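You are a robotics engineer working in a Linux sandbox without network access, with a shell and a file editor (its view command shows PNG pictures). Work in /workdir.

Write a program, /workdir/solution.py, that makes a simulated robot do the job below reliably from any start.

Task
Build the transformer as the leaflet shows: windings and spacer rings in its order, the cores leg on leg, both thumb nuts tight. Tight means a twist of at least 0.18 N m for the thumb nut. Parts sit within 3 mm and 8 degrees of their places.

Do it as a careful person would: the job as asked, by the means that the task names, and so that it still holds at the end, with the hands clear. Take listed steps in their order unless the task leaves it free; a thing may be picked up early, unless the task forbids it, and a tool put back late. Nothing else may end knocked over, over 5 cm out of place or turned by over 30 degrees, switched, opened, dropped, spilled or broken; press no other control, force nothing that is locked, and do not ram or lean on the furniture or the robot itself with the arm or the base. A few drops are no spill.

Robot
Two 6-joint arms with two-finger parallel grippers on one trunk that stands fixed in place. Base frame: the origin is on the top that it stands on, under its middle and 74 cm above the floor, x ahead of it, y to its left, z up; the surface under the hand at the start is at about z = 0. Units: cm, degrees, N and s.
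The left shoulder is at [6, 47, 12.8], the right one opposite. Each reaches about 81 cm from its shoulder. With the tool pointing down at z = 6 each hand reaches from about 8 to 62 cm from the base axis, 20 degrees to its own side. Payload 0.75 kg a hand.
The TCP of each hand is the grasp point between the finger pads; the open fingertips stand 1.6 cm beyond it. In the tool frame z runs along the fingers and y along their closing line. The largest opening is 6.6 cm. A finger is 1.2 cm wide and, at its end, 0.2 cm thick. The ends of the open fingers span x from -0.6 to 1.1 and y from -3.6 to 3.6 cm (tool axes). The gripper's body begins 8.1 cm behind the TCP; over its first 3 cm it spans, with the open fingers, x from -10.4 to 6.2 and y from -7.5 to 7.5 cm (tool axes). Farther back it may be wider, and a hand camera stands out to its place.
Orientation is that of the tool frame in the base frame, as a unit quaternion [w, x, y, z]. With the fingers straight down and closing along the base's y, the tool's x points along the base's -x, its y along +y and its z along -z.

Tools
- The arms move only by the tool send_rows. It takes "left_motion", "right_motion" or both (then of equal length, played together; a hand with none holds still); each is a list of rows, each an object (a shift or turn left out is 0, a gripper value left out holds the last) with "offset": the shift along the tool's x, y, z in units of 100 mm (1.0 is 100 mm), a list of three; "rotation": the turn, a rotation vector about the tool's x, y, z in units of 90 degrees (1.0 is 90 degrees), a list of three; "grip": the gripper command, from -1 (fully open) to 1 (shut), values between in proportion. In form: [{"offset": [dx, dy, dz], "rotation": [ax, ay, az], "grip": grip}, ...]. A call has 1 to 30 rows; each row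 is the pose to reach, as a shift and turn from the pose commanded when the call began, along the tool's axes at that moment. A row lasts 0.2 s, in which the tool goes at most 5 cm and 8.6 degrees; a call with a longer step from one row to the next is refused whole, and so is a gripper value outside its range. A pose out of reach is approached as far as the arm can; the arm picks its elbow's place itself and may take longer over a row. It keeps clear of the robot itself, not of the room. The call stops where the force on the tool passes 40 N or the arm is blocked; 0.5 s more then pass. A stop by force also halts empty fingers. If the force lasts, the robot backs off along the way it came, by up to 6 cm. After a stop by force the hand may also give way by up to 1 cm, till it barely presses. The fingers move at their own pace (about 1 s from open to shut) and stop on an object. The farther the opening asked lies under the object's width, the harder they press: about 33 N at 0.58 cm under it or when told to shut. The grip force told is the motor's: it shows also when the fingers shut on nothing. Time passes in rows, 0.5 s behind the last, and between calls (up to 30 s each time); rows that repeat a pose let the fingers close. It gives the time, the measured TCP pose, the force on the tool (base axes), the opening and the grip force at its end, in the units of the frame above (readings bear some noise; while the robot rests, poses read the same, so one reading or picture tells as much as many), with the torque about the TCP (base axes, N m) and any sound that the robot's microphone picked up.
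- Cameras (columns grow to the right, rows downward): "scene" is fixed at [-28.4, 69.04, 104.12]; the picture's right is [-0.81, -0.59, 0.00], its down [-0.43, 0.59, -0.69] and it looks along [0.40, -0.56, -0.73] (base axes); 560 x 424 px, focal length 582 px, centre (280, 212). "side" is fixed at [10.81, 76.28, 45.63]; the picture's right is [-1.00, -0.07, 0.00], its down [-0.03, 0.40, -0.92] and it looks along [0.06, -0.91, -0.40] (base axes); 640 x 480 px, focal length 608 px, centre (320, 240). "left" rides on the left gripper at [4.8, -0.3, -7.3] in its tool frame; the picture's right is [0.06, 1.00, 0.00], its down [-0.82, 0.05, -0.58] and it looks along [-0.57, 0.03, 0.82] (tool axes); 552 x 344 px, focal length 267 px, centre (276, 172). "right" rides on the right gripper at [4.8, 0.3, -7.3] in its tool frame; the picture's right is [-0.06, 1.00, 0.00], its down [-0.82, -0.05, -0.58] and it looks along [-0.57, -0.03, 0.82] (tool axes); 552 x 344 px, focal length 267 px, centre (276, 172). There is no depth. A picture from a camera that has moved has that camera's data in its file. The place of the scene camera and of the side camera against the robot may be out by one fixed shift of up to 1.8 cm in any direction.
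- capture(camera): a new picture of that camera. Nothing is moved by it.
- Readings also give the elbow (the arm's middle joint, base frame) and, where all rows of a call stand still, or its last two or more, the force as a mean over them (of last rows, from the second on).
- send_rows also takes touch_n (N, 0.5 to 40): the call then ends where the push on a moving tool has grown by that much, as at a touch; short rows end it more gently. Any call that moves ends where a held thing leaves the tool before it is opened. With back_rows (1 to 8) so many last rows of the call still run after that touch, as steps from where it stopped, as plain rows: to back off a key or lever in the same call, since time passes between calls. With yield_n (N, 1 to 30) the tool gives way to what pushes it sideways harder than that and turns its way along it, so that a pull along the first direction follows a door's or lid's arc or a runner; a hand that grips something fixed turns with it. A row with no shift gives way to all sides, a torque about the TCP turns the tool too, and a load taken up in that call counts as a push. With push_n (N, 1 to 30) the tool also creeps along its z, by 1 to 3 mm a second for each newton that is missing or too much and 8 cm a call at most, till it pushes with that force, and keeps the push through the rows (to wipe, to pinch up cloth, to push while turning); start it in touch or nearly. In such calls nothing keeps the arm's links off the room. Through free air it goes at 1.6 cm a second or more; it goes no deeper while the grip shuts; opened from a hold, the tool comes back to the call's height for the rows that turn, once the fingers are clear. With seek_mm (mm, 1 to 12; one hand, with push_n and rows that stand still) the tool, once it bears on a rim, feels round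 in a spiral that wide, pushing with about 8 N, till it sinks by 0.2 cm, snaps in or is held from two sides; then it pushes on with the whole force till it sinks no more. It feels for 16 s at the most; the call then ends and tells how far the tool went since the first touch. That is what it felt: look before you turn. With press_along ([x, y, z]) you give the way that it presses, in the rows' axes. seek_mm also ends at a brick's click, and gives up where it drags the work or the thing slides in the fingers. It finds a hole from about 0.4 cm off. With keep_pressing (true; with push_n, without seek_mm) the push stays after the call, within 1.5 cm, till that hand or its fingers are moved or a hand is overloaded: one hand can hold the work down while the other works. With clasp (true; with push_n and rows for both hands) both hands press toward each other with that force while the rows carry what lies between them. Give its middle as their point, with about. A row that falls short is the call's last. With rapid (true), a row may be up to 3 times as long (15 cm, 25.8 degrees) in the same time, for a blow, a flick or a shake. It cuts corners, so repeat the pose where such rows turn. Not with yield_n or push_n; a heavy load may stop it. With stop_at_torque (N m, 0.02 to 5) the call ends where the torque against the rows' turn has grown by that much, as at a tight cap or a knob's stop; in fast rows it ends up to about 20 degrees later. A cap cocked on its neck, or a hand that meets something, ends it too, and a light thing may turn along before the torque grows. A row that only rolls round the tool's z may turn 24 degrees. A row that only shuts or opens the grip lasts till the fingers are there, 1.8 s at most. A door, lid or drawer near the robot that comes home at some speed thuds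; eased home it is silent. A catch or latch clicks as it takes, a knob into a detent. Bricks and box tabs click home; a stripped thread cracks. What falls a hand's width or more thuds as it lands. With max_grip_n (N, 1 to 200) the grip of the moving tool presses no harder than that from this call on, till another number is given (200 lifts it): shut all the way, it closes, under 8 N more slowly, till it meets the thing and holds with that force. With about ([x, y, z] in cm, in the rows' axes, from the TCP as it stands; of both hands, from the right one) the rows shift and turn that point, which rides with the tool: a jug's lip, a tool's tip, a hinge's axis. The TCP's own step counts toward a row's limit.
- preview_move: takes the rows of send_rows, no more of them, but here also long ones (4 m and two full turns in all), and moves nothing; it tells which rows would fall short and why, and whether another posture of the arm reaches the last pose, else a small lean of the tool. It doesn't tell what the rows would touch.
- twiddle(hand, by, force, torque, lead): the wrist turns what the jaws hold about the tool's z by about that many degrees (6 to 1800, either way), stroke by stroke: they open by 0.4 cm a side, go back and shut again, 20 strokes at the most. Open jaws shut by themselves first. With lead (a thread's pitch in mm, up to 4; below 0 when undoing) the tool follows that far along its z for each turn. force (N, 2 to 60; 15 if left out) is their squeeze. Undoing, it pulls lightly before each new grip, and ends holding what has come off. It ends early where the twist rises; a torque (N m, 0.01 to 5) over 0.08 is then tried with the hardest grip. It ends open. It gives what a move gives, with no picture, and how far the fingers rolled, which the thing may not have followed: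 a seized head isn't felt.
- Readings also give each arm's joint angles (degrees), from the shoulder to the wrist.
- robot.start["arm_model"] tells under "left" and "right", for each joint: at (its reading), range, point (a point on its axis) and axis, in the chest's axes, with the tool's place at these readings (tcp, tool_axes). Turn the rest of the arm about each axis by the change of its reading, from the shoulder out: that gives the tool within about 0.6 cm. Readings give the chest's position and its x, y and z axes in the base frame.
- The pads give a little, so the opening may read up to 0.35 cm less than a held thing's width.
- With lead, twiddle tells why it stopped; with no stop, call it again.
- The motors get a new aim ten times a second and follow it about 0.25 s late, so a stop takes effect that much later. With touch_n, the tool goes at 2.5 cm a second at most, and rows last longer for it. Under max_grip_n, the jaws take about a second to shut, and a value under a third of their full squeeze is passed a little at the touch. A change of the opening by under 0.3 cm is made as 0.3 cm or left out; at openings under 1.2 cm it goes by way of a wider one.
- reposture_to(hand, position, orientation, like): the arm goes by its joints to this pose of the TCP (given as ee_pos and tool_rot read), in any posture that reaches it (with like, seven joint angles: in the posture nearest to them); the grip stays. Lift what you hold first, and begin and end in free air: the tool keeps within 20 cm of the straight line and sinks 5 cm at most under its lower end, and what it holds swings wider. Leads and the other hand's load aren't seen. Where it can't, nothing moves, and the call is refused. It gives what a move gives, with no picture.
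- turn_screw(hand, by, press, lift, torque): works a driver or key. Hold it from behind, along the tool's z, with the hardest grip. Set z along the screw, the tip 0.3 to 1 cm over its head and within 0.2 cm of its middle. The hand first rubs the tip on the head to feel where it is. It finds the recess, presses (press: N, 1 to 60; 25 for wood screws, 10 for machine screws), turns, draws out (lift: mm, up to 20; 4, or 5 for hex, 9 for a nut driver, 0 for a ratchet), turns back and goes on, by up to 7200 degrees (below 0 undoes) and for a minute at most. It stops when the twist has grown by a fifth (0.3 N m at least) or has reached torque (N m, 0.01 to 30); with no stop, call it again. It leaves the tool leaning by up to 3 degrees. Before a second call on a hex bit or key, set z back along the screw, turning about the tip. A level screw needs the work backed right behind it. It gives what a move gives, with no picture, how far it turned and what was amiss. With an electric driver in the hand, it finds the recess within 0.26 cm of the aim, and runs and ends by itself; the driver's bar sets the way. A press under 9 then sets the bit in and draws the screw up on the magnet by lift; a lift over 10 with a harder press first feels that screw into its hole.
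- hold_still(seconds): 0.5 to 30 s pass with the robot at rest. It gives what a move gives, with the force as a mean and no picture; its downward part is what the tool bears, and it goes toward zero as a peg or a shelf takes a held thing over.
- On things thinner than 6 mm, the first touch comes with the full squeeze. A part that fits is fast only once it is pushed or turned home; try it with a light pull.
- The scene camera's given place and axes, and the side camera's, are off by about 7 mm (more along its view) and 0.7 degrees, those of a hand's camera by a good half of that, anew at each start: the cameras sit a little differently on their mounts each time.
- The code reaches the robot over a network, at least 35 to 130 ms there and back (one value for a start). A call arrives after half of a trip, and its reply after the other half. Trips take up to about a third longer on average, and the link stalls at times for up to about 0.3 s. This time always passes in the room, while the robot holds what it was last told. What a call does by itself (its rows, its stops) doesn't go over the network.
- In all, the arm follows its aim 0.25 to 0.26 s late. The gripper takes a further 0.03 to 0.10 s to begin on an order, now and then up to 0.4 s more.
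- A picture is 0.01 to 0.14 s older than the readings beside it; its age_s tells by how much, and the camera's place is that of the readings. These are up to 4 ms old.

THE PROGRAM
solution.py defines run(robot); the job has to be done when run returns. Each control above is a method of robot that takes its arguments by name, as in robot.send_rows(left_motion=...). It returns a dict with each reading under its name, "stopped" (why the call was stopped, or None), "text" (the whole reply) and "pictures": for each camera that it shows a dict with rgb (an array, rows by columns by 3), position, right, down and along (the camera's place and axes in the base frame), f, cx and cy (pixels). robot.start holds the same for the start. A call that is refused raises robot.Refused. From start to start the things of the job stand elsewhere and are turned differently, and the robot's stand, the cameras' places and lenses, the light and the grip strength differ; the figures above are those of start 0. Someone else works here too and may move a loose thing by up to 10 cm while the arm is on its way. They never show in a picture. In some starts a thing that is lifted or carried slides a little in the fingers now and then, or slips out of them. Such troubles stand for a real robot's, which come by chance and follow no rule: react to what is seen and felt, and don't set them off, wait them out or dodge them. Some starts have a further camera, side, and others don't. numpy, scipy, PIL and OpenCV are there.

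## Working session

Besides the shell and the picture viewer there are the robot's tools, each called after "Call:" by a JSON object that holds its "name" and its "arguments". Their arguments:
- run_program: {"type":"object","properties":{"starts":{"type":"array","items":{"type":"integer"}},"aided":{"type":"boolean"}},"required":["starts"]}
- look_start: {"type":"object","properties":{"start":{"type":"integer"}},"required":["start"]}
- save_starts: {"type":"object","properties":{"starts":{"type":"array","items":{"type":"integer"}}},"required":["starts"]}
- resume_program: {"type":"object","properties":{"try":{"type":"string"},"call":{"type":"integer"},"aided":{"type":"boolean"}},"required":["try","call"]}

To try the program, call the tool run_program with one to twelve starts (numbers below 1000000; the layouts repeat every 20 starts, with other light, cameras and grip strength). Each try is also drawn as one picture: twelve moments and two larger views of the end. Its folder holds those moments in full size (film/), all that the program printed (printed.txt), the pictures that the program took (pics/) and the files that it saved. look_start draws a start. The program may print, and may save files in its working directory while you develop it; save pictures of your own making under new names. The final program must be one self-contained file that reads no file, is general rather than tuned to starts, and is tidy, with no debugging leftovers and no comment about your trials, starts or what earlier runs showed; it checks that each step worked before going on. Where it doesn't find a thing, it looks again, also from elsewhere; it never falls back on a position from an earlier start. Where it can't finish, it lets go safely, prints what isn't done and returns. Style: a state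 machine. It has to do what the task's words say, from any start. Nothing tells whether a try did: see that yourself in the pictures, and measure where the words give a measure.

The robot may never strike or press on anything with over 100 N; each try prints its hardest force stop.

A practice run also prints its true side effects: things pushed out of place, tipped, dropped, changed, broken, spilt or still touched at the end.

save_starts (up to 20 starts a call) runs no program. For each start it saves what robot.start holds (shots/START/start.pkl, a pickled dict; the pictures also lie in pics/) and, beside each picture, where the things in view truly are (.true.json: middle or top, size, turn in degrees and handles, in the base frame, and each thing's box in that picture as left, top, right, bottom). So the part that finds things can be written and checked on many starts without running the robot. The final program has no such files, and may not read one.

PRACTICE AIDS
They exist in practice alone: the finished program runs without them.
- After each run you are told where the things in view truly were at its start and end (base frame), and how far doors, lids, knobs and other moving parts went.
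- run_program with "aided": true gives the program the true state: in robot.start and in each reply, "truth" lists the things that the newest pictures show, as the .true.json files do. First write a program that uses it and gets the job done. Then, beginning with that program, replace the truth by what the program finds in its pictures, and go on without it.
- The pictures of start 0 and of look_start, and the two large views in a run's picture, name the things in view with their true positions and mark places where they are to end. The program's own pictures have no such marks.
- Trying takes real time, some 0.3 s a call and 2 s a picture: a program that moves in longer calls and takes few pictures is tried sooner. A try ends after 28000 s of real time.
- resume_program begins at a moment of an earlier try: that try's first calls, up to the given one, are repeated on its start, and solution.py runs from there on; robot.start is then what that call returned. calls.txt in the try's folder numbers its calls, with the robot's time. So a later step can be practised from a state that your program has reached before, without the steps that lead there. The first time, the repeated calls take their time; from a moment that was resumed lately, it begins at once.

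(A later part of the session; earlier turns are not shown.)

```bash
cd /workdir && sed -n 292,384p src/i_job.py; cat src/g_bench.py src/g_lost.py
```

```text
        if not -0.5 < arm.width - grip.width < 0.15:
            raise Trouble('the fingers missed the %s' % thing.shape.name)
        self.held = inv(arm.tool) @ thing.place @ grip.turn
        self.held[1, 3] -= apply(self.held, thing.shape.middle)[1]
        self.map_without(thing)
        arm.move(leaned(arm, shifted(arm.tool, UP * LOW)), step=1.0)
        self.measure_held(self.look())
        return self.carry if self.plan.direct else self.put_down

    def put_down(self):
        """Sets the part down where the plan says, to be taken anew."""
        arm, shape, plan = self.arm, self.thing.shape, self.plan
        goal = plan.landing @ inv(self.held)
        if reach_cost(self.bench, arm, shifted(goal, UP * 0.4), plan.grip.opening) == math.inf:
            goal = plan.landing @ plan.grip.hold
        goal = shifted(goal, UP * max(shape.lowest(plan.landing) + 0.08 - shape.lowest(goal @ self.held), 0.1 - tip_height(goal)))
        self.travel(arm, leaned(arm, shifted(goal, UP * 2)))
        arm.move(shifted(goal, UP * 0.3), step=0.5)
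        arm.dip(TIPS, apply(goal, TIPS)[2])
        place = arm.tool @ self.held
        say(' put', place[:3, 3], '%.0f %.2f' % (tilt_of(place) / DEG, shape.lowest(place)), arm.push)  #DEV
        self.update(Thing(shape, shifted(place, -UP * shape.lowest(place))))
        self.held = None
        arm.grip(plan.grip.opening)
        arm.move(leaned(arm, backed(arm.tool, LOOK_BACK)), step=1.5)
        return self.choose if tilt_of(place) < 6 * DEG else self.inspect

    def update(self, thing):
        """Books what is now known of the part that is being worked on."""
        self.things = [other for other in self.things if other is not self.thing] + [thing]
        self.thing = thing

    # ------------------------------------------------------------ placing

    def tool_over(self, z):
        """The tool pose that holds the part upright over its seat, with its foot at height z."""
        seat = self.seen_base @ at_height(self.seat, z)
        turn = yaw_of(inv(seat) @ self.plan.landing)
        turn = turn if self.shape.is_round else turn - wrap(turn, math.pi)
        return seat @ pose(rot_z(turn)) @ inv(pose(DOWN, self.foot) if self.shape is NUT else self.held)

    def measure_both(self):
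        """The held part against the mouth of its way in, from one picture."""
        view = self.look()
        self.measure_held(view)
        self.measure_base(view, 8)
        off = inv(self.seen_base @ at_height(self.seat, HOLDS[self.shape].entry)) @ self.arm.tool @ self.held
        say(' both', off[:3, 3], '%.1f' % (lean(off) / DEG))  #DEV
        return off

    def carry(self):
        arm, self.seen_base = self.arm, self.base
        hover = HOLDS[self.shape].entry + 1.8
        self.travel(arm, leaned(arm, self.tool_over(hover)))
        view = self.look()
        self.measure_held(view)
        self.measure_base(view, 18)
        arm.move(leaned(arm, self.tool_over(hover)), step=1.2)
        return self.aim

    def aim(self):
        """Hovers over the way in and lines the part up, so that a swing of the shoulder will take it in."""
        arm, entry = self.arm, HOLDS[self.shape].entry
        q, level = arm.joints_for(self.tool_over(entry)), apply(self.tool_over(entry), self.foot)[2]
        if not arm.play([arm.swung(q, self.foot, level + rise) for rise in (1.5, 1.5, 1.1, 0.8, 0.6)]):
            raise Trouble('the %s met something over the base' % self.shape.name)
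        self.measure_both()
        angle = 2.4 * self.tries
        goal = shifted(self.tool_over(entry), 0.035 * math.sqrt(self.tries) * np.array([math.cos(angle), math.sin(angle), 0]))
        ok = arm.settle(goal, self.foot, side=0.035, height=0.1, tilt=1.0, yaw=0.4 if self.shape is BAR else 1.0, tries=10, swing=True)
        say(' settled', ok, arm.miss(goal, self.foot, arm.swung(arm.q, self.foot, level)) / [1, 1, 1, DEG, DEG, DEG], 'hover %.2f' % -arm.miss(goal, self.foot)[2])  #DEV
        return self.enter

    def enter(self):
        """Dips the part a little into its way, and looks whether it went in or met a rim."""
        arm = self.arm
        arm.dip(self.foot, apply(self.tool_over(HOLDS[self.shape].entry), self.foot)[2] - (0.22 if self.shape is NUT else 0.32))
        say(' dipped', arm.push)  #DEV
        off = self.measure_both()
        if self.shape is NUT and off[2, 3] < -0.06 and flat(off[:3, 3]) < 0.13:
            return self.start_nut
        if self.shape is not NUT and off[2, 3] < -0.17 and lean(off) < 5 * DEG:
            return self.lower
        return self.draw_back

    def draw_back(self):
        self.tries += 1
        if self.tries > 6:
            raise Trouble('the %s does not go in' % self.shape.name)
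        self.arm.play([self.arm.swung(self.arm.q, self.foot, HOLDS[self.shape].entry + rise) for rise in (0.4, 0.9, 1.5)], learn=False)
        return self.aim

    def lower(self):


# ---------------------------------------------------------------- what stands where

class Thing:
    """A loose part. On the ribbed rest, the x of its place runs along the ribs."""

    def __init__(self, shape, place, view=None):
        self.shape, self.on_rest, self.inspected = shape, False, False
        if shape.reversible and place[2, 2] < 0:
            place = place @ shape.over
        if lean(place) < 6 * DEG:
            self.on_rest = abs(place[2, 3] - REST_TOP) < 0.4 and shape.bore == SPACER.bore and view is not None
            yaw = rib_direction(view, place[:3, 3]) if self.on_rest else yaw_of(place)
            place = pose(rot_z(yaw) @ (np.eye(3) if place[2, 2] > 0 else DOWN), place[:3, 3])
        elif shape.is_round:
            place = place @ pose(rot_z(math.atan2(place[2, 1], place[2, 0])))
        gap = shape.lowest(place) - REST_TOP * self.on_rest
        self.place = shifted(place, -UP * gap * (gap < 0.4))

    @property
    def middle(self):
        return apply(self.place, self.shape.middle)

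    def take_as(self, shape):
        """One core is the other one turned over."""
        if shape in CORES and self.shape in CORES and shape is not self.shape:
            self.shape, self.place = shape, self.place @ shape.over


def standing(sighting):
    """The thing in a sighting that stands upright on the bench or on the rest."""
    seen = seen_at(sighting)
    z = REST_TOP if seen[2, 3] > REST_TOP / 2 and sighting.shape in (RED, SPACER) else 0.0
    return Thing(sighting.shape, levelled(shifted(seen, along_sight(sighting.view, seen[:3, 3], z) - seen[:3, 3]), z), sighting.view)


def along_sight(view, point, z):
    """The point at height z that lies on the line of sight to another."""
    ray = point - view.camera[:3, 3]
    return point + ray * (z - point[2]) / ray[2]


def rib_direction(view, middle):
    x, y = np.mgrid[-4.5:4.5:0.1, -4.5:4.5:0.1]
    pixels = view.project(apply(inv(view.camera), np.dstack([x, y, 0 * x]) + middle))
    along_x, along_y = np.gradient(cv2.GaussianBlur(np.log(sample(view.image, pixels).mean(2) + 10), (0, 0), 1))
    used = (grown(view.shows(pixels), -3) > 0) & (np.abs(np.hypot(x, y) - 3.6) < 0.9)
    slope = (along_x + 1j * along_y)[used]
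    return np.angle(np.sum(slope ** 2 / (np.abs(slope) + 0.02))) / 2 + math.pi / 2


def candidates(views, shape, bench):
    """Sightings of a part, gathered by place."""
    z = REST_TOP if shape in (RED, SPACER) else 0.0
    found, groups = [s for view in views for s in part_sightings(view, shape, z, bench.may_hold)], []
    for sighting in sorted(found, key=lambda s: -s.score):
        near = [group for group in groups if apart(seen_at(group[0]), seen_at(sighting)) < 2.5]
        if near:
            near[0].append(sighting)
        else:
            groups.append([sighting])
    return groups


def merit(group):
    return 0.8 * group[0].score + 0.2 * (group[1].score if len(group) > 1 else 0.4)


def take_stock(views, wanted, taken, bench):
    """Gives each wanted part the place that suits it best, away from the places already taken."""
    groups = [group for shape in set(wanted) for group in candidates(views, shape, bench)
              if merit(group) > 0.4 and all(apart(seen_at(group[0]), place) > 2.5 for place in taken)]
    cores = [[group for group in groups if group[0].shape is shape] for shape in CORES]
    pairs = [pair for pair in itertools.product(*cores) if apart(seen_at(pair[0][0]), seen_at(pair[1][0])) > 2.5]
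    best_pair = list(max(pairs, key=lambda pair: merit(pair[0]) + merit(pair[1]), default=()))
    chosen, wanted = [], list(wanted)
    for group in best_pair + sorted(groups, key=merit, reverse=True):
        if group[0].shape in wanted and all(apart(seen_at(group[0]), seen_at(other[0])) > 2.5 for other in chosen):
            wanted.remove(group[0].shape)
            chosen.append(group)
    return chosen


def cells(points):
    index = np.rint((points[..., :2] - GRID[0, 0]) / CELL).astype(int)
    index = np.clip(index, 0, np.array(GRID.shape[:2]) - 1)
    return index[..., 0], index[..., 1]


def distances(place):
    return np.hypot(GRID[..., 0] - place[0], GRID[..., 1] - place[1])


def footprint(shape, place):
    """How far each cell of the grid lies outside a shape."""
    local = (GRID - place[:2, 3]) @ place[:2, :2]
    return shape.outside(local[..., 0], local[..., 1])


def top_of(shape, place):
    """The cells of the grid around a shape, and the height of its top there."""
    corners = apply(place, [(x, y, z) for x in (-shape.length, shape.length) for y in (-shape.width, shape.width)
                            for z in (0, shape.height)])
    window = tuple(slice(index.min(), index.max() + 1) for index in cells(corners))
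    eye = pose(DOWN, place[:3, 3] * (1, 1, 0) + UP * 1000)
    rays = apply(inv(eye), np.dstack([GRID[window], 0 * GRID[window][..., 0]]).reshape(-1, 3)) / 1000
    return window, np.maximum(1000 - shape.cast(inv(eye) @ place, rays)[0], 0).reshape(GRID[window].shape[:2])


class Bench:
    """A height map of everything that the hands have to keep clear of."""

    LEAFLET_SLOPE, CLUTTER, WALL = 2.9, 6.0, 60.0

    def __init__(self, views):
        bare = np.zeros(GRID.shape[:2], bool)
        for view in views:
            top, seen = from_above(view, view.colours['bench'], 0)
            bare |= seen & (cv2.blur(top, (3, 3)) > 0.5)
        _, labels, sizes, _ = cv2.connectedComponentsWithStats(grown(grown(bare, -2), 2))
        self.floor = labels == 1 + sizes[1:, cv2.CC_STAT_AREA].argmax()
        self.rest = self.over_base = self.over_studs = np.zeros_like(bare)
        self.base = self.heights = self.tight = self.near = self.loose = None

    @property
    def foot(self):
        """Where the bare bench ends ahead, for each y. The leaflets lean back from there."""
        return BENCH_X[-1 - self.floor[::-1].argmax(0)] - np.where(self.floor.any(0), 0.5, 99)

    def may_hold(self, shape, place):
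        """A part lies amid bare bench, or on the rest that does."""
        on_rest, circle = place[2, 3] > 0, np.linspace(0, 2 * math.pi, 40, endpoint=False)
        around = [np.c_[np.cos(circle) * (shape.length + gap), np.sin(circle) * (shape.width + gap), 0 * circle]
                  for gap in ((3, 4.5) if on_rest else (1.5, 2.5))]
        bare = self.floor[cells(apply(place, np.vstack(around)))].mean()
        return bare > (0.2 if on_rest else 0.62) and place[0, 3] < self.foot[cells(place[:3, 3])[1]]

    def account_for(self, base, things):
        """What the base and the parts cover is bench too, once they are gone."""
        self.floor |= footprint(BASE, base) < 1.5
        for thing in things:
            self.floor |= (footprint(thing.shape, thing.place) < 1.5) & (thing.place[2, 2] == 1)
        self.rest = np.any([distances(t.place[:2, 3]) < 13 for t in things if t.on_rest] + [self.rest], axis=0)

    def raise_map(self, base, scene, shoulders):
        heights = np.where(self.floor, 0.0, np.where(self.rest, 0.5, self.CLUTTER))
        heights = np.where(GRID[..., 0] > self.foot, self.LEAFLET_SLOPE * (GRID[..., 0] - self.foot), heights)
        heights[~self.floor & ((GRID[..., 0] > 58) | (np.abs(GRID[..., 1]) > 54) & (GRID[..., 0] > 18))] = self.WALL
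        for place, radius, height in [((0, 0), 3.2, self.WALL)] + [(shoulder, 8, 18.0) for shoulder in shoulders]:
            heights = np.maximum(heights, (distances(place) < radius) * height)
        for shape, place in scene:
            window, top = top_of(shape, place)
            heights[window] = np.maximum(heights[window], top)
        self.base, self.over_base, self.heights = base, footprint(BASE, base) < 0.8, heights.astype(np.float32)
        self.over_studs = np.any([distances(apply(base, (x, 0, 0))) < 1.3 for x in (-STUD_X, STUD_X)], axis=0)
        self.tight, self.near, self.loose = [
            cv2.dilate(self.heights, cv2.getStructuringElement(cv2.MORPH_ELLIPSE, (n, n))) for n in (5, 11, 15)]

    def risk(self, points):
        """0 where points keep well clear, up to 1 where they come close, and infinite where they touch."""
        at, z = cells(points), np.maximum(points[:, 2], 0.55)
        if (z < self.tight[at]).any():
            return math.inf
        return float((z < self.loose[at]).any()) / 2 + float(((z < self.loose[at] + 1.5) & (self.loose[at] > 3)).any()) / 2


# ---------------------------------------------------------------- finding a part that has fallen

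Location = collections.namedtuple('Location', 'score place sighting')
CAMERA_SLOP = np.linalg.inv(info(0.08, 0.08, 0.08, 0.5, 0.5, 0.5))


def heaps(views, shape, bench, scene):
    """Spots where the pictures agree on the part's colour and nothing known has it, with their strength."""
    size, layers, levels = min(shape.width, 1.4) / CELL, [], (0.9, 2.5, 4.5, 6.5, 9)
    possible = grown(bench.floor | bench.rest, 8) > 0
    likenesses = [view.colours[shape.colour] * (1 - grown(np.any(
        [view.hidden] + [view.covered(other, at) for other, at in view.among(scene)
                         if other.colour == shape.colour and apart(view.camera @ at, bench.base) > 6], axis=0), 3))
                  for view in views]
    for z in levels:
        tops = [from_above(view, likeness.astype(np.float32), z) for view, likeness in zip(views, likenesses)]
        mean = (sum(top * seen for top, seen in tops) / (sum(seen for _, seen in tops) + 0.3)).astype(np.float32)
        blob = cv2.GaussianBlur(mean, (0, 0), size) - cv2.GaussianBlur(mean, (0, 0), 2.5 * size)
        layers.append(blob * possible * ((bench.loose > z - 1.8) & bench.over_base | (z < 2)))
    best, level = np.max(layers, axis=0), np.argmax(layers, axis=0)
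    found = np.argwhere((best > 0.03) & (best == cv2.dilate(best, np.ones((21, 21), np.uint8))))
    return [(best[a, b], np.r_[GRID[a, b], levels[level[a, b]]]) for a, b in found]


@functools.lru_cache(None)
def orientations(shape):
    """The ways in which a part may have come to lie."""
    if shape.is_round:
        return [rot_z(yaw) @ rot_y(tilt) for tilt in np.arange(0, 91 if shape.reversible else 181, 15) * DEG
                for yaw in np.linspace(0, 2 * math.pi, 1 + round(22 * math.sin(tilt)), endpoint=False)]
    faces = [np.eye(3), rot_x(90 * DEG)] + [DOWN, rot_y(90 * DEG)] * (shape is not BAR)
    leans = [np.eye(3)] + [turn(side * 22 * DEG) for turn in (rot_x, rot_y) for side in (-1, 1)]
    return [rot_z(yaw) @ tilt @ face for face in faces for tilt in leans
            for yaw in np.arange(0, 360 if face is faces[1] and shape is not BAR else 180, 40 / shape.length) * DEG]


def fit_to_all(views, shape, place, scene):
    """Fits one pose of a part to pictures from several sides."""
    others, size = [view.among(scene) for view in views], 1 / shape.length
    for shift, turn, reaches in ((1.0, 25 * size, (4, 2.5, 2)), (0.3, 12 * size, (3, 2)), (0.1, 3 * size, (2.5, 2))):
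        starts = [inv(view.camera) @ place for view in views]
        if shift > 0.2:
            starts = [view.slide(shape, [T], math.ceil(shift * view.f / max(T[2, 3], 8)), near)[0]
                      for view, T, near in zip(views, starts, others)]
        fits = [view.fit(shape, T, info(*[shift] * 3, *[turn] * 3), near, reaches)
                for view, T, near in zip(views, starts, others)]
        weights = [fit.support ** 4 * fit.information @ np.linalg.inv(np.eye(6) + CAMERA_SLOP @ fit.information)
                   for fit in fits]
        pull = sum(W @ untwist(inv(place) @ view.camera @ fit.pose) for W, view, fit in zip(weights, views, fits))
        place = place @ twist(np.linalg.solve(sum(weights) + info(2, 2, 2, 30, 30, 30), pull))
    sightings = [judge(view, shape, fit, near) for view, fit, near in zip(views, fits, others)]
    amounts = np.array([fit.amount for fit in fits])
    score = (amounts / (amounts.sum() + 1e-9)) @ [s.score for s in sightings] * ramp(amounts.sum(), 10, 50)
    return Location(score * ramp(shape.lowest(place), -1.5, -0.4), place, max(sightings, key=lambda s: s.score))


def around(middle, shape, scene):
    """What of a scene is near enough to hide some of a part."""
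    return [(other, place) for other, place in scene if flat(place[:3, 3] - middle) < other.length + shape.length + 4]


def locate(views, shape, middle, scene):
    """The pose of a part whose middle is near this point, in whatever way it lies."""
    scene = around(middle, shape, scene)
    ball = middle + shape.length * np.vstack([np.eye(3), -np.eye(3)])
    shown = [(view.shows(view.project(apply(inv(view.camera), ball))).mean() - 0.01 * flat(view.camera[:3, 3] - middle), view)
             for view in views]
    views = [view for share, view in sorted(shown, key=lambda item: -item[0])[:4] if share > 0.3]
    guesses = []
    for view in views[:2]:
        eye, others = inv(view.camera), view.among(scene)
        starts = [eye @ pose(R, middle - R @ shape.middle) for R in orientations(shape)]
        starts = view.slide(shape, starts, math.ceil(max(1.3, 0.6 * shape.length) * view.f / apply(eye, middle)[2]))
        fits = [view.fit(shape, T, info(1, 1, 1, 12, 12, 12), others, (4, 2.5, 2)) for T in starts[:12]]
        sightings = sorted([judge(view, shape, fit, others) for fit in fits], key=lambda s: -s.score)
        guesses += [seen_at(s) for k, s in enumerate(sightings) if s.score > 0.12 and
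                    not any(same_way(shape, s.fit.pose, better.fit.pose) for better in sightings[:k])][:4]
    twins = [apply(place, other.middle) for other, place in scene if other.colour == shape.colour]
    found = [fit_to_all(views, shape, guess, scene) for guess in guesses]
    return max([location for location in found
                if all(np.linalg.norm(apply(location.place, shape.middle) - twin) > 1 for twin in twins)],
               key=lambda location: location.score, default=Location(0, None, None))


def same_way(shape, A, B, by=8 * DEG):
    """Whether two poses of a part have the same look, but for their places."""
    R = A[:3, :3].T @ B[:3, :3]
    return ((abs(R[2, 2]) if shape.reversible else R[2, 2]) > math.cos(by)
            and (shape.is_round or abs(R[0, 0]) > math.cos(by)))
```

```bash
cd /workdir && cat src/a_geom.py src/b_arm.py src/z_dev.py
```

```text
import collections
import copy
import functools
import itertools
import math

import cv2
import numpy as np
from scipy.spatial.transform import Rotation

DEG = math.pi / 180
DOWN = np.diag([-1.0, 1.0, -1.0])
UP = np.array([0.0, 0.0, 1.0])


# ---------------------------------------------------------------- rigid motions

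def rot(v):
    angle = math.sqrt(v[0] ** 2 + v[1] ** 2 + v[2] ** 2)
    if angle < 1e-12:
        return np.eye(3)
    k = np.array([[0, -v[2], v[1]], [v[2], 0, -v[0]], [-v[1], v[0], 0]]) / angle
    return np.eye(3) + math.sin(angle) * k + (1 - math.cos(angle)) * k @ k


def rot_x(a):
    return rot([a, 0, 0])


def rot_y(a):
    return rot([0, a, 0])


def rot_z(a):
    return rot([0, 0, a])


def rotvec(R):
    return Rotation.from_matrix(R).as_rotvec()


def pose(R=None, p=(0, 0, 0)):
    T = np.eye(4)
    if R is not None:
        T[:3, :3] = R
    T[:3, 3] = p
    return T


def inv(T):
    return pose(T[:3, :3].T, -T[:3, :3].T @ T[:3, 3])


def apply(T, points):
    return np.asarray(points) @ T[:3, :3].T + T[:3, 3]


def twist(x):
    return pose(rot(x[3:6]), x[:3])


def untwist(T):
    return np.r_[T[:3, 3], rotvec(T[:3, :3])]


def shifted(T, by):
    return pose(T[:3, :3], T[:3, 3] + by)


def at_height(T, z):
    return pose(T[:3, :3], (T[0, 3], T[1, 3], z))


def yaw_of(T):
    return math.atan2(-T[0, 1], T[1, 1])


def wrap(angle, period=2 * math.pi):
    return (angle + period / 2) % period - period / 2


def tilt_of(T):
    return math.acos(max(-1.0, min(1.0, T[2, 2])))


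def lean(T):
    return min(tilt_of(T), math.pi - tilt_of(T))


def turned(T, R, point):
    """T, turned by R (outer axes) about one of its own points."""
    return pose(R @ T[:3, :3], apply(T, point) - R @ T[:3, :3] @ point)


def flat(v):
    return math.hypot(v[0], v[1])


def apart(A, B):
    return flat(A[:3, 3] - B[:3, 3])


def info(*sigmas):
    """Information matrix of a pose from three spreads in cm and three in degrees."""
    return np.diag((np.array(sigmas, float) * [1, 1, 1, DEG, DEG, DEG]) ** -2)


def in_axes(information, R):
    both = np.kron(np.eye(2), R)
    return both.T @ information @ both


def hand_pose(p, yaw=0.0, pitch=0.0):
    return pose(rot_z(yaw) @ DOWN @ rot_y(pitch), p)


class Trouble(Exception):
    """A step did not work out; the state machine decides what to do about it."""


# ---------------------------------------------------------------- the arms

JOINTS = [0, 1, 3, 4, 5, 6]
UPPER, OFFSET, FORE, HAND = 30.0, 5.955, 30.0, 19.98
TIP_X, TIP_Z = 0.35, 1.65
TIPS = np.array([TIP_X, 0, TIP_Z])
SUBSETS = [np.array(s) for s in itertools.product((False, True), repeat=6)][1:]


class Chain:
    """Nominal kinematics of one arm."""

    def __init__(self, model, chest):
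        self.sign = -np.sign(model['axis'][0][2])
        self.shoulder = np.array(model['point'][1]) + np.round(chest, 1)
        limits = np.array(model['range'])[JOINTS] * DEG
        self.low, self.high = limits[:, 0], limits[:, 1]
        wrist = [OFFSET, 0, UPPER + FORE]
        self.points = self.shoulder + np.array(
            [[0, 0, 0], [0, 0, 0], [OFFSET, 0, UPPER], wrist, wrist, wrist])
        self.axes = np.array([[0, 0, -self.sign], [0, 1, 0], [0, 1, 0],
                              [0, 0, -self.sign], [0, 1, 0], [0, 0, -self.sign]], float)

    def links(self, q):
        R, t, points, axes = np.eye(3), np.zeros(3), [], []
        for point, axis, angle in zip(self.points, self.axes, q):
            points.append(R @ point + t)
            axes.append(R @ axis)
            turn = rot(axis * angle)
            t = t + R @ (point - turn @ point)
            R = R @ turn
        return pose(R, points[5] + HAND * R[:, 2]), np.array(points), np.array(axes)

    def forward(self, q):
        return self.links(q)[0]

    def jacobian(self, q, point):
        _, points, axes = self.links(q)
        return np.vstack([np.cross(axes, point - points).T, axes.T])

    def weights(self, q):
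        """Rough gravity torque on each joint, N m."""
        T, points, axes = self.links(q)
        masses = [(points[1] + points[2]) / 2, (points[2] + points[4]) / 2, points[4] + 9 * T[:3, 2]]
        torque = np.zeros(6)
        for joint, first in ((1, 0), (2, 1), (3, 2), (4, 2)):
            arm = sum(m - points[joint] for m in masses[first:])
            torque[joint] = 0.09 * (arm[0] * axes[joint, 1] - arm[1] * axes[joint, 0])
        return torque

    def inverse(self, T):
        wrist = T[:3, 3] - HAND * T[:3, 2] - self.shoulder
        azimuth, radius = math.atan2(wrist[1], wrist[0]), flat(wrist)
        upper, bend = math.hypot(OFFSET, UPPER), math.atan2(OFFSET, UPPER)
        cosine = (wrist @ wrist - upper ** 2 - FORE ** 2) / (2 * upper * FORE)
        elbow = math.acos(max(-1.0, min(1.0, cosine)))
        lift = (math.atan2(radius, wrist[2]) - bend
                - math.atan2(FORE * math.sin(elbow), upper + FORE * math.cos(elbow)))
        M = (rot_z(azimuth) @ rot_y(lift + elbow + bend)).T @ T[:3, :3]
        return np.array([-self.sign * azimuth, lift, elbow + bend,
                         -self.sign * math.atan2(M[1, 2], M[0, 2]),
                         math.acos(max(-1.0, min(1.0, M[2, 2]))),
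                         -self.sign * math.atan2(M[2, 1], -M[2, 0])])

    def allows(self, q, elbow=30 * DEG, margin=8 * DEG):
        swung_out = (UPPER * math.sin(q[1]) + OFFSET * math.cos(q[1])) * -math.sin(q[0])
        return bool((q > self.low + margin).all() and (q < self.high - margin).all() and swung_out < 2
                    and elbow < q[2] < 160 * DEG and q[4] > 15 * DEG and abs(q[3]) < 80 * DEG)


def grip_for(opening):
    return float(np.clip(1 - opening / 3.3, -1, 1))


class Arm:
    """One arm. Poses are true tool poses: the readings corrected by the calibration.

    A joint only follows once its command leads it by enough to beat its friction.
    That lead has a middle and a half width, which grow with the joint's load. What
    they differ from their usual values is learnt from every move.
    """

    LEAD = np.array([[0, 0.14], [0.6, 0.44], [0, 0.38], [0, 0.12], [0, 0.17], [0, 0.16]]) * DEG
    LEAD_PER_LOAD = np.array([[0, 0], [-0.16, 0.075], [0, 0], [0, 0], [-0.5, 0], [0, 0]]) * DEG
    LEAD_DOUBT = np.array([[0.2, 0.04], [0.33, 0.15], [0.3, 0.1], [0.3, 0.04], [0.2, 0.05], [0.3, 0.04]]) * DEG
    SCATTER = np.array([0.06, 0.15, 0.18, 0.1, 0.17, 0.13]) * DEG
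    WIGGLE = np.array([0, 0, 0, 0, 0, 2]) * DEG

    def __init__(self, robot, side):
        self.robot, self.side = robot, side
        self.chain = Chain(robot.start['arm_model'][side], robot.start['chest position'])
        self.errors = np.zeros(13)
        self.learnt, self.doubt = np.zeros((6, 2)), self.LEAD_DOUBT[:, :, None] ** 2 * np.eye(2)
        self.read(robot.start)
        self.command, self.idle = self.reading.copy(), self.q.copy()
        self.finger_mount = self.bench_colour = None

    def read(self, reply):
        w, x, y, z = reply[self.side + '_tool_rot']
        self.reply = reply  #DEV
        self.reading = pose(Rotation.from_quat([x, y, z, w]).as_matrix(), reply[self.side + '_ee_pos'])
        self.q = self.chain.inverse(self.reading)
        self.width = reply[self.side + '_width']
        self.push = reply[self.side + '_force'][2]
        self.twist = -float(self.reading[:3, 2] @ reply[self.side + '_ft_torque'])

    def correction(self, q):
        return self.errors[:6] + np.r_[0, self.errors[6:10], 0] * self.chain.weights(q)

    def true_pose(self, q):
        return self.chain.forward(q + self.correction(q))

    @property
    def tool(self):
        return self.true_pose(self.q)

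    @property
    def mount(self):
        """The camera in the tool's frame."""
        return pose(p=TIPS) @ twist(np.r_[0, 0, self.errors[10:], 0]) @ pose(p=-TIPS) @ self.finger_mount

    def joints_for(self, T):
        q = self.chain.inverse(T)
        return q - self.correction(q)

    def reaches(self, T, **limits):
        return (self.chain.allows(self.chain.inverse(T), **{**limits, 'margin': 0})
                and self.chain.allows(self.joints_for(T), **limits))

    def rows_to(self, targets):
        rows = []
        for T in targets:
            step = untwist(inv(self.command) @ T)
            rows.append({'offset': (step[:3] / 10).tolist(), 'rotation': (step[3:] / (90 * DEG)).tolist()})
        return rows

    def drive(self, targets, grip=None, **options):
        """Sends poses as rows; tells whether they ran to their end."""
        rows = self.rows_to(targets)
        if grip is not None:
            rows[0]['grip'] = grip
        reply = self.robot.send_rows(**{self.side + '_motion': rows}, **options)
        self.read(reply)
        lost = untwist(inv(targets[-1]) @ self.reading)
        cut = bool(reply['stopped']) or 'out of reach' in reply['text']
        astray = np.linalg.norm(lost[:3]) > 5 or np.linalg.norm(lost[3:]) > 10 * DEG
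        self.command = targets[-1]
        if cut or astray:
            self.command, self.idle = self.reading.copy(), self.q.copy()
        log_move(self, reply, cut, astray)  #DEV
        return not (cut or astray)

    def send(self, commands, **options):
        """Plays joint commands, split where a step would be too long for a row."""
        targets, last = [], self.command
        for q in commands:
            T = self.chain.forward(q)
            step = untwist(inv(last) @ T)
            parts = max(1, math.ceil(np.linalg.norm(step[:3]) / 4.8), math.ceil(np.linalg.norm(step[3:]) / (8.3 * DEG)))
            targets += [last @ twist(step * k / parts) for k in range(1, parts + 1)]
            last = T
        return all(self.drive(targets[first:first + 30], **options) for first in range(0, len(targets), 30))

    def leads(self, q):
        return self.LEAD + self.LEAD_PER_LOAD * self.chain.weights(q)[:, None] + self.learnt

    def play(self, path, learn=True, **options):
        """Follows a path of joint angles: moving joints with the lead of their direction, the others idle."""
        before, commands, heading = self.q, [], np.zeros(6)
        reach = np.abs(np.array(path) - self.q).max(0)
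        kept = math.exp(-reach[:5].max() / (60 * DEG))
        self.learnt[:, 0] *= kept
        self.doubt *= np.outer((kept, 1), (kept, 1))
        self.doubt[:, 0, 0] += (1 - kept ** 2) * self.LEAD_DOUBT[:, 0] ** 2
        start = self.q  #DEV
        for q in path:
            heading = np.where((reach > 0.03 * DEG) & (np.abs(q - before) > 1e-5), np.sign(q - before), heading)
            middle, half = self.leads(q).T
            commands.append(np.where(heading == 0, self.idle, q + middle + heading * half))
            before = q
        if not self.send(commands + commands[-1:], **options):
            return False
        log_play(self, start, path, commands[-1], heading, learn)  #DEV
        self.idle = commands[-1] - 0.8 * heading * half
        for j in np.flatnonzero(heading) if learn else ():
            H = np.array([1, heading[j]])
            spread = H @ self.doubt[j] @ H + self.SCATTER[j] ** 2
            surprise = np.clip(path[-1][j] - self.q[j], -2.5 * spread ** 0.5, 2.5 * spread ** 0.5)
            gain = self.doubt[j] @ H / spread
            self.learnt[j] += gain * surprise
            self.doubt[j] += np.diag((self.SCATTER[j] * np.array([0.25, 0.05])) ** 2) - np.outer(gain, H @ self.doubt[j])
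        self.learnt[:, 1] = np.clip(self.learnt[:, 1], -2 * self.LEAD_DOUBT[:, 1], 2 * self.LEAD_DOUBT[:, 1])
        return True

    def line(self, start, goal, step, swing=7.5 * DEG):
        """Poses along a straight line; the wrist rolls the way that its range allows."""
        first, last = self.joints_for(start), self.joints_for(goal)
        turn = yaw_of(goal) - yaw_of(start)
        rolled = self.chain.sign * ((last[5] - first[5]) - (last[0] - first[0]))
        turn = rolled + wrap(turn - rolled)
        tilt = rotvec((rot_z(turn) @ start[:3, :3]).T @ goal[:3, :3])
        way = goal[:3, 3] - start[:3, 3]
        count = max(1, math.ceil(np.linalg.norm(way) / step),
                    math.ceil((abs(turn) + np.linalg.norm(tilt)) / swing))
        return [pose(rot_z(turn * s) @ start[:3, :3] @ rot(tilt * s), start[:3, 3] + way * s)
                for s in np.arange(1, count + 1) / count]

    def move(self, *goals, step=3.0, **options):
        path = [self.joints_for(T) for start, goal in zip((self.tool,) + goals, goals) for T in self.line(start, goal, step)]
        if not self.play(path, **options):
            raise Trouble('the %s arm was stopped on its way' % self.side)

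    def miss(self, goal, point, q=None):
        tool = self.true_pose(self.q if q is None else q)
        return np.r_[apply(goal, point) - apply(tool, point), rotvec(goal[:3, :3] @ tool[:3, :3].T)]

    def swung(self, q, point, z):
        """The joint angles q, with the shoulder alone swung till a point of the tool is at height z."""
        q = q.copy()
        for _ in range(3):
            at = apply(self.true_pose(q), point)
            q[1] += (z - at[2]) / self.chain.jacobian(q, at)[2, 1]
        return q

    def settle(self, goal, point, side, height, tilt, yaw, tries, swing=False):
        """Brings a point of the tool onto its goal, each time with the joints that do it best.

        With swing, the shoulder stays: the others are set so that it alone can go the rest of the way.
        The wrist wiggles as well, since the motors ignore an aim that has hardly changed.
        """
        scale = 1 / np.array([side, side, height, tilt * DEG, tilt * DEG, yaw * DEG])
        moving = np.array([1, not swing, 1, 1, 1, 1])
        for attempt in range(tries + 1):
            q = self.swung(self.q, point, apply(goal, point)[2]) if swing else self.q
            error = self.miss(goal, point, q) * scale
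            if max(flat(error), abs(error[2]), flat(error[3:]), abs(error[5])) < 1 + (attempt / tries) ** 2:
                return True
            if attempt == tries:
                return False
            J = self.chain.jacobian(q + self.correction(q), apply(self.true_pose(q), point)) * scale[:, None]
            best, change = np.inf, np.zeros(6)
            for used in SUBSETS:
                A = J[:, used]
                dq = np.linalg.solve(A.T @ A + 1e-3 * np.eye(used.sum()), A.T @ error)
                cost = np.sum((error - A @ dq) ** 2) + np.sum((A * (moving * self.SCATTER)[used]) ** 2)
                if cost < best and moving[used].any():
                    best, change = cost, np.zeros(6)
                    change[used] = dq * moving[used]
            say('   s', error / scale / [1, 1, 1, DEG, DEG, DEG], change / DEG)  #DEV
            if not self.play([self.q + change + self.WIGGLE, self.q + change]):
                raise Trouble('the %s arm was stopped while settling' % self.side)

    def dip(self, point, z):
        """Lowers a point of the tool to height z with the shoulder alone, unless it meets something first."""
        free, way = self.push, self.swung(self.q, point, z) - self.q
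        moving = self.play([self.q + way * share for share in (0.3, 0.55, 0.8, 1)], learn=False)
        for _ in range(3):
            if not moving or apply(self.tool, point)[2] < z + 0.06 or self.push > min(free + 4.5, 12):
                return
            say('   dip more', apply(self.tool, point)[2] - z, self.push)  #DEV
            way = self.swung(self.q, point, max(z, apply(self.tool, point)[2] - 0.2)) - self.q
            moving = self.send([self.chain.inverse(self.command) + way] * 2)
            self.idle += way * moving

    def roll(self, by, step, **options):
        """Rolls the wrist alone about the tool's z, in rows of step degrees; tells whether it got there."""
        count, each = math.ceil(abs(by) / (step * DEG)), min(30, 170 // step)
        targets = [self.command @ pose(rot_z(by * (k + 1) / count)) for k in range(count)]
        done = all(self.drive(targets[first:first + each], **options) for first in range(0, count, each))
        self.idle[5] = self.chain.inverse(self.command)[5]
        return done

    def grip(self, opening, force=None):
        """Sets the fingers to an opening in cm; the arm holds still."""
        self.drive([self.command] * 3, grip_for(opening), **({'max_grip_n': force} if force else {}))

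    def look(self):
        picture = self.robot.capture(camera=self.side)['pictures'][self.side]
        if self.finger_mount is None:
            self.finger_mount = inv(self.reading) @ camera_pose(picture)
        return View(picture, self)


import pickle, time, os, glob
np.set_printoptions(precision=2, suppress=True, linewidth=200)
CALLS = [0]
def say(*a):
    with open('log.txt', 'a') as f: print(*a, file=f)
def log_move(arm, reply, cut, astray):
    odd = [l for l in reply['text'].split('\n') if not l.startswith(('left_', 'right_', 'clock', 'chest', 'stopped')) and 'joints allow' not in l]
    if odd: say('   ?', odd)
    if cut or astray: say('   !', arm.side, 'astray' if astray else '', reply['stopped'], [l for l in reply['text'].split('\n') if 'reach' in l or 'leant' in l])
def log_play(arm, start, path, command, heading, learn):
    with open('plays.pkl', 'ab') as f: pickle.dump((CALLS[0], arm.side, start, np.array(path), command, heading, learn, arm.q, arm.leads(arm.q), arm.width, arm.reply[arm.side + '_force']), f)
def draw(v,items,scale=3,crop=True,gamma=.7):
    im=cv2.resize(((v.rgb[:,:,::-1]/255.)**gamma*255).astype(np.uint8),None,fx=scale,fy=scale,interpolation=cv2.INTER_CUBIC);A=[]
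    for k,(sh,T,*o) in enumerate(items):
        E=v.edges(sh,T,o[0] if o else ())
        for p in E.pixels: cv2.circle(im,tuple(np.rint(((p+.5)*scale-.5)*16).astype(int)),int(5*scale),[(0,255,0),(255,0,255),(255,255,0)][k%3],-1,cv2.LINE_AA,4)
        A.append(E.pixels)
    A=np.vstack(A) if A else []
    if crop and len(A):
        a=np.maximum((A.min(0)-12)*scale,0).astype(int);b=((A.max(0)+12)*scale).astype(int);im=im[a[1]:b[1],a[0]:b[0]]
    return im
class Pk(pickle.Pickler):
    def persistent_id(self, o):
        if isinstance(o, Counted): return 'robot'
        if isinstance(o, (type, Shape)):
            return next((k for k, v in globals().items() if v is o), None)
        if isinstance(o, View) and self.lean:
            for k in ('colours', 'grain'): o.__dict__.pop(k, None)
    lean = True
def dump(o, f):
    with open(f, 'wb') as h: Pk(h).dump(o)
def load(f, robot=None):
    class Un(pickle.Unpickler):
        def persistent_load(self, k): return robot if k == 'robot' else globals()[k]
    return Un(open(f, 'rb')).load()
class Counted:
    def __init__(self, robot): self._r = robot; self.start = robot.start; self.Refused = robot.Refused
    def __getattr__(self, k):
        f = getattr(self._r, k)
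        def g(**a):
            CALLS[0] += 1
            r = f(**a)
            if 'truth' in r and k == 'capture': TRUTH[:] = r['truth']
            return r
        return g
TRUTH = []
NOTES = [0]
def note(label, view, items):
    t0 = time.process_time(); NOTES[0] += 1; os.makedirs('n', exist_ok=True)
    v = copy.copy(view); v.image = None
    dump((v, items, list(TRUTH)), 'n/%03d_%s.pkl' % (NOTES[0], label))
def note_all(label, views, shape, place, scene):
    NOTES[0] += 1; os.makedirs('n', exist_ok=True); V = [copy.copy(v) for v in views]
    for v in V: v.image = None
    dump((V, shape, place, scene, list(TRUTH)), 'n/%03d_%s.all' % (NOTES[0], label))
def snapshot(job, state):
    say('[%d] %s' % (CALLS[0], state.__name__))
    os.makedirs('s', exist_ok=True)
    if state.__name__ not in ('calibrate', 'stock', 'choose', 'recover', 'search', 'approach'): return
    if state.__name__ in ('calibrate', 'stock'): dump((job, state.__name__), 's/%d.pkl' % CALLS[0])
    else:
        j = copy.copy(job); j.views = []
        if job.bench is not None:
            j.bench = copy.copy(job.bench); j.bench.heights = j.bench.tight = j.bench.loose = j.bench.near = None
        dump((j, state.__name__), 's/%d_%s.pkl' % (CALLS[0], state.__name__))
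RESUME = None
def resumed(robot, job, state):
    robot = Counted(robot)
    if RESUME:
        job, name = load(RESUME, robot); CALLS[0] = int(os.path.basename(RESUME).split('_')[0].split('.')[0])
        if job.bench is not None: job.map_without(job.thing if job.held is not None else None)
        return job, getattr(job, name)
    job = Job(robot)
    return job, job.survey
```

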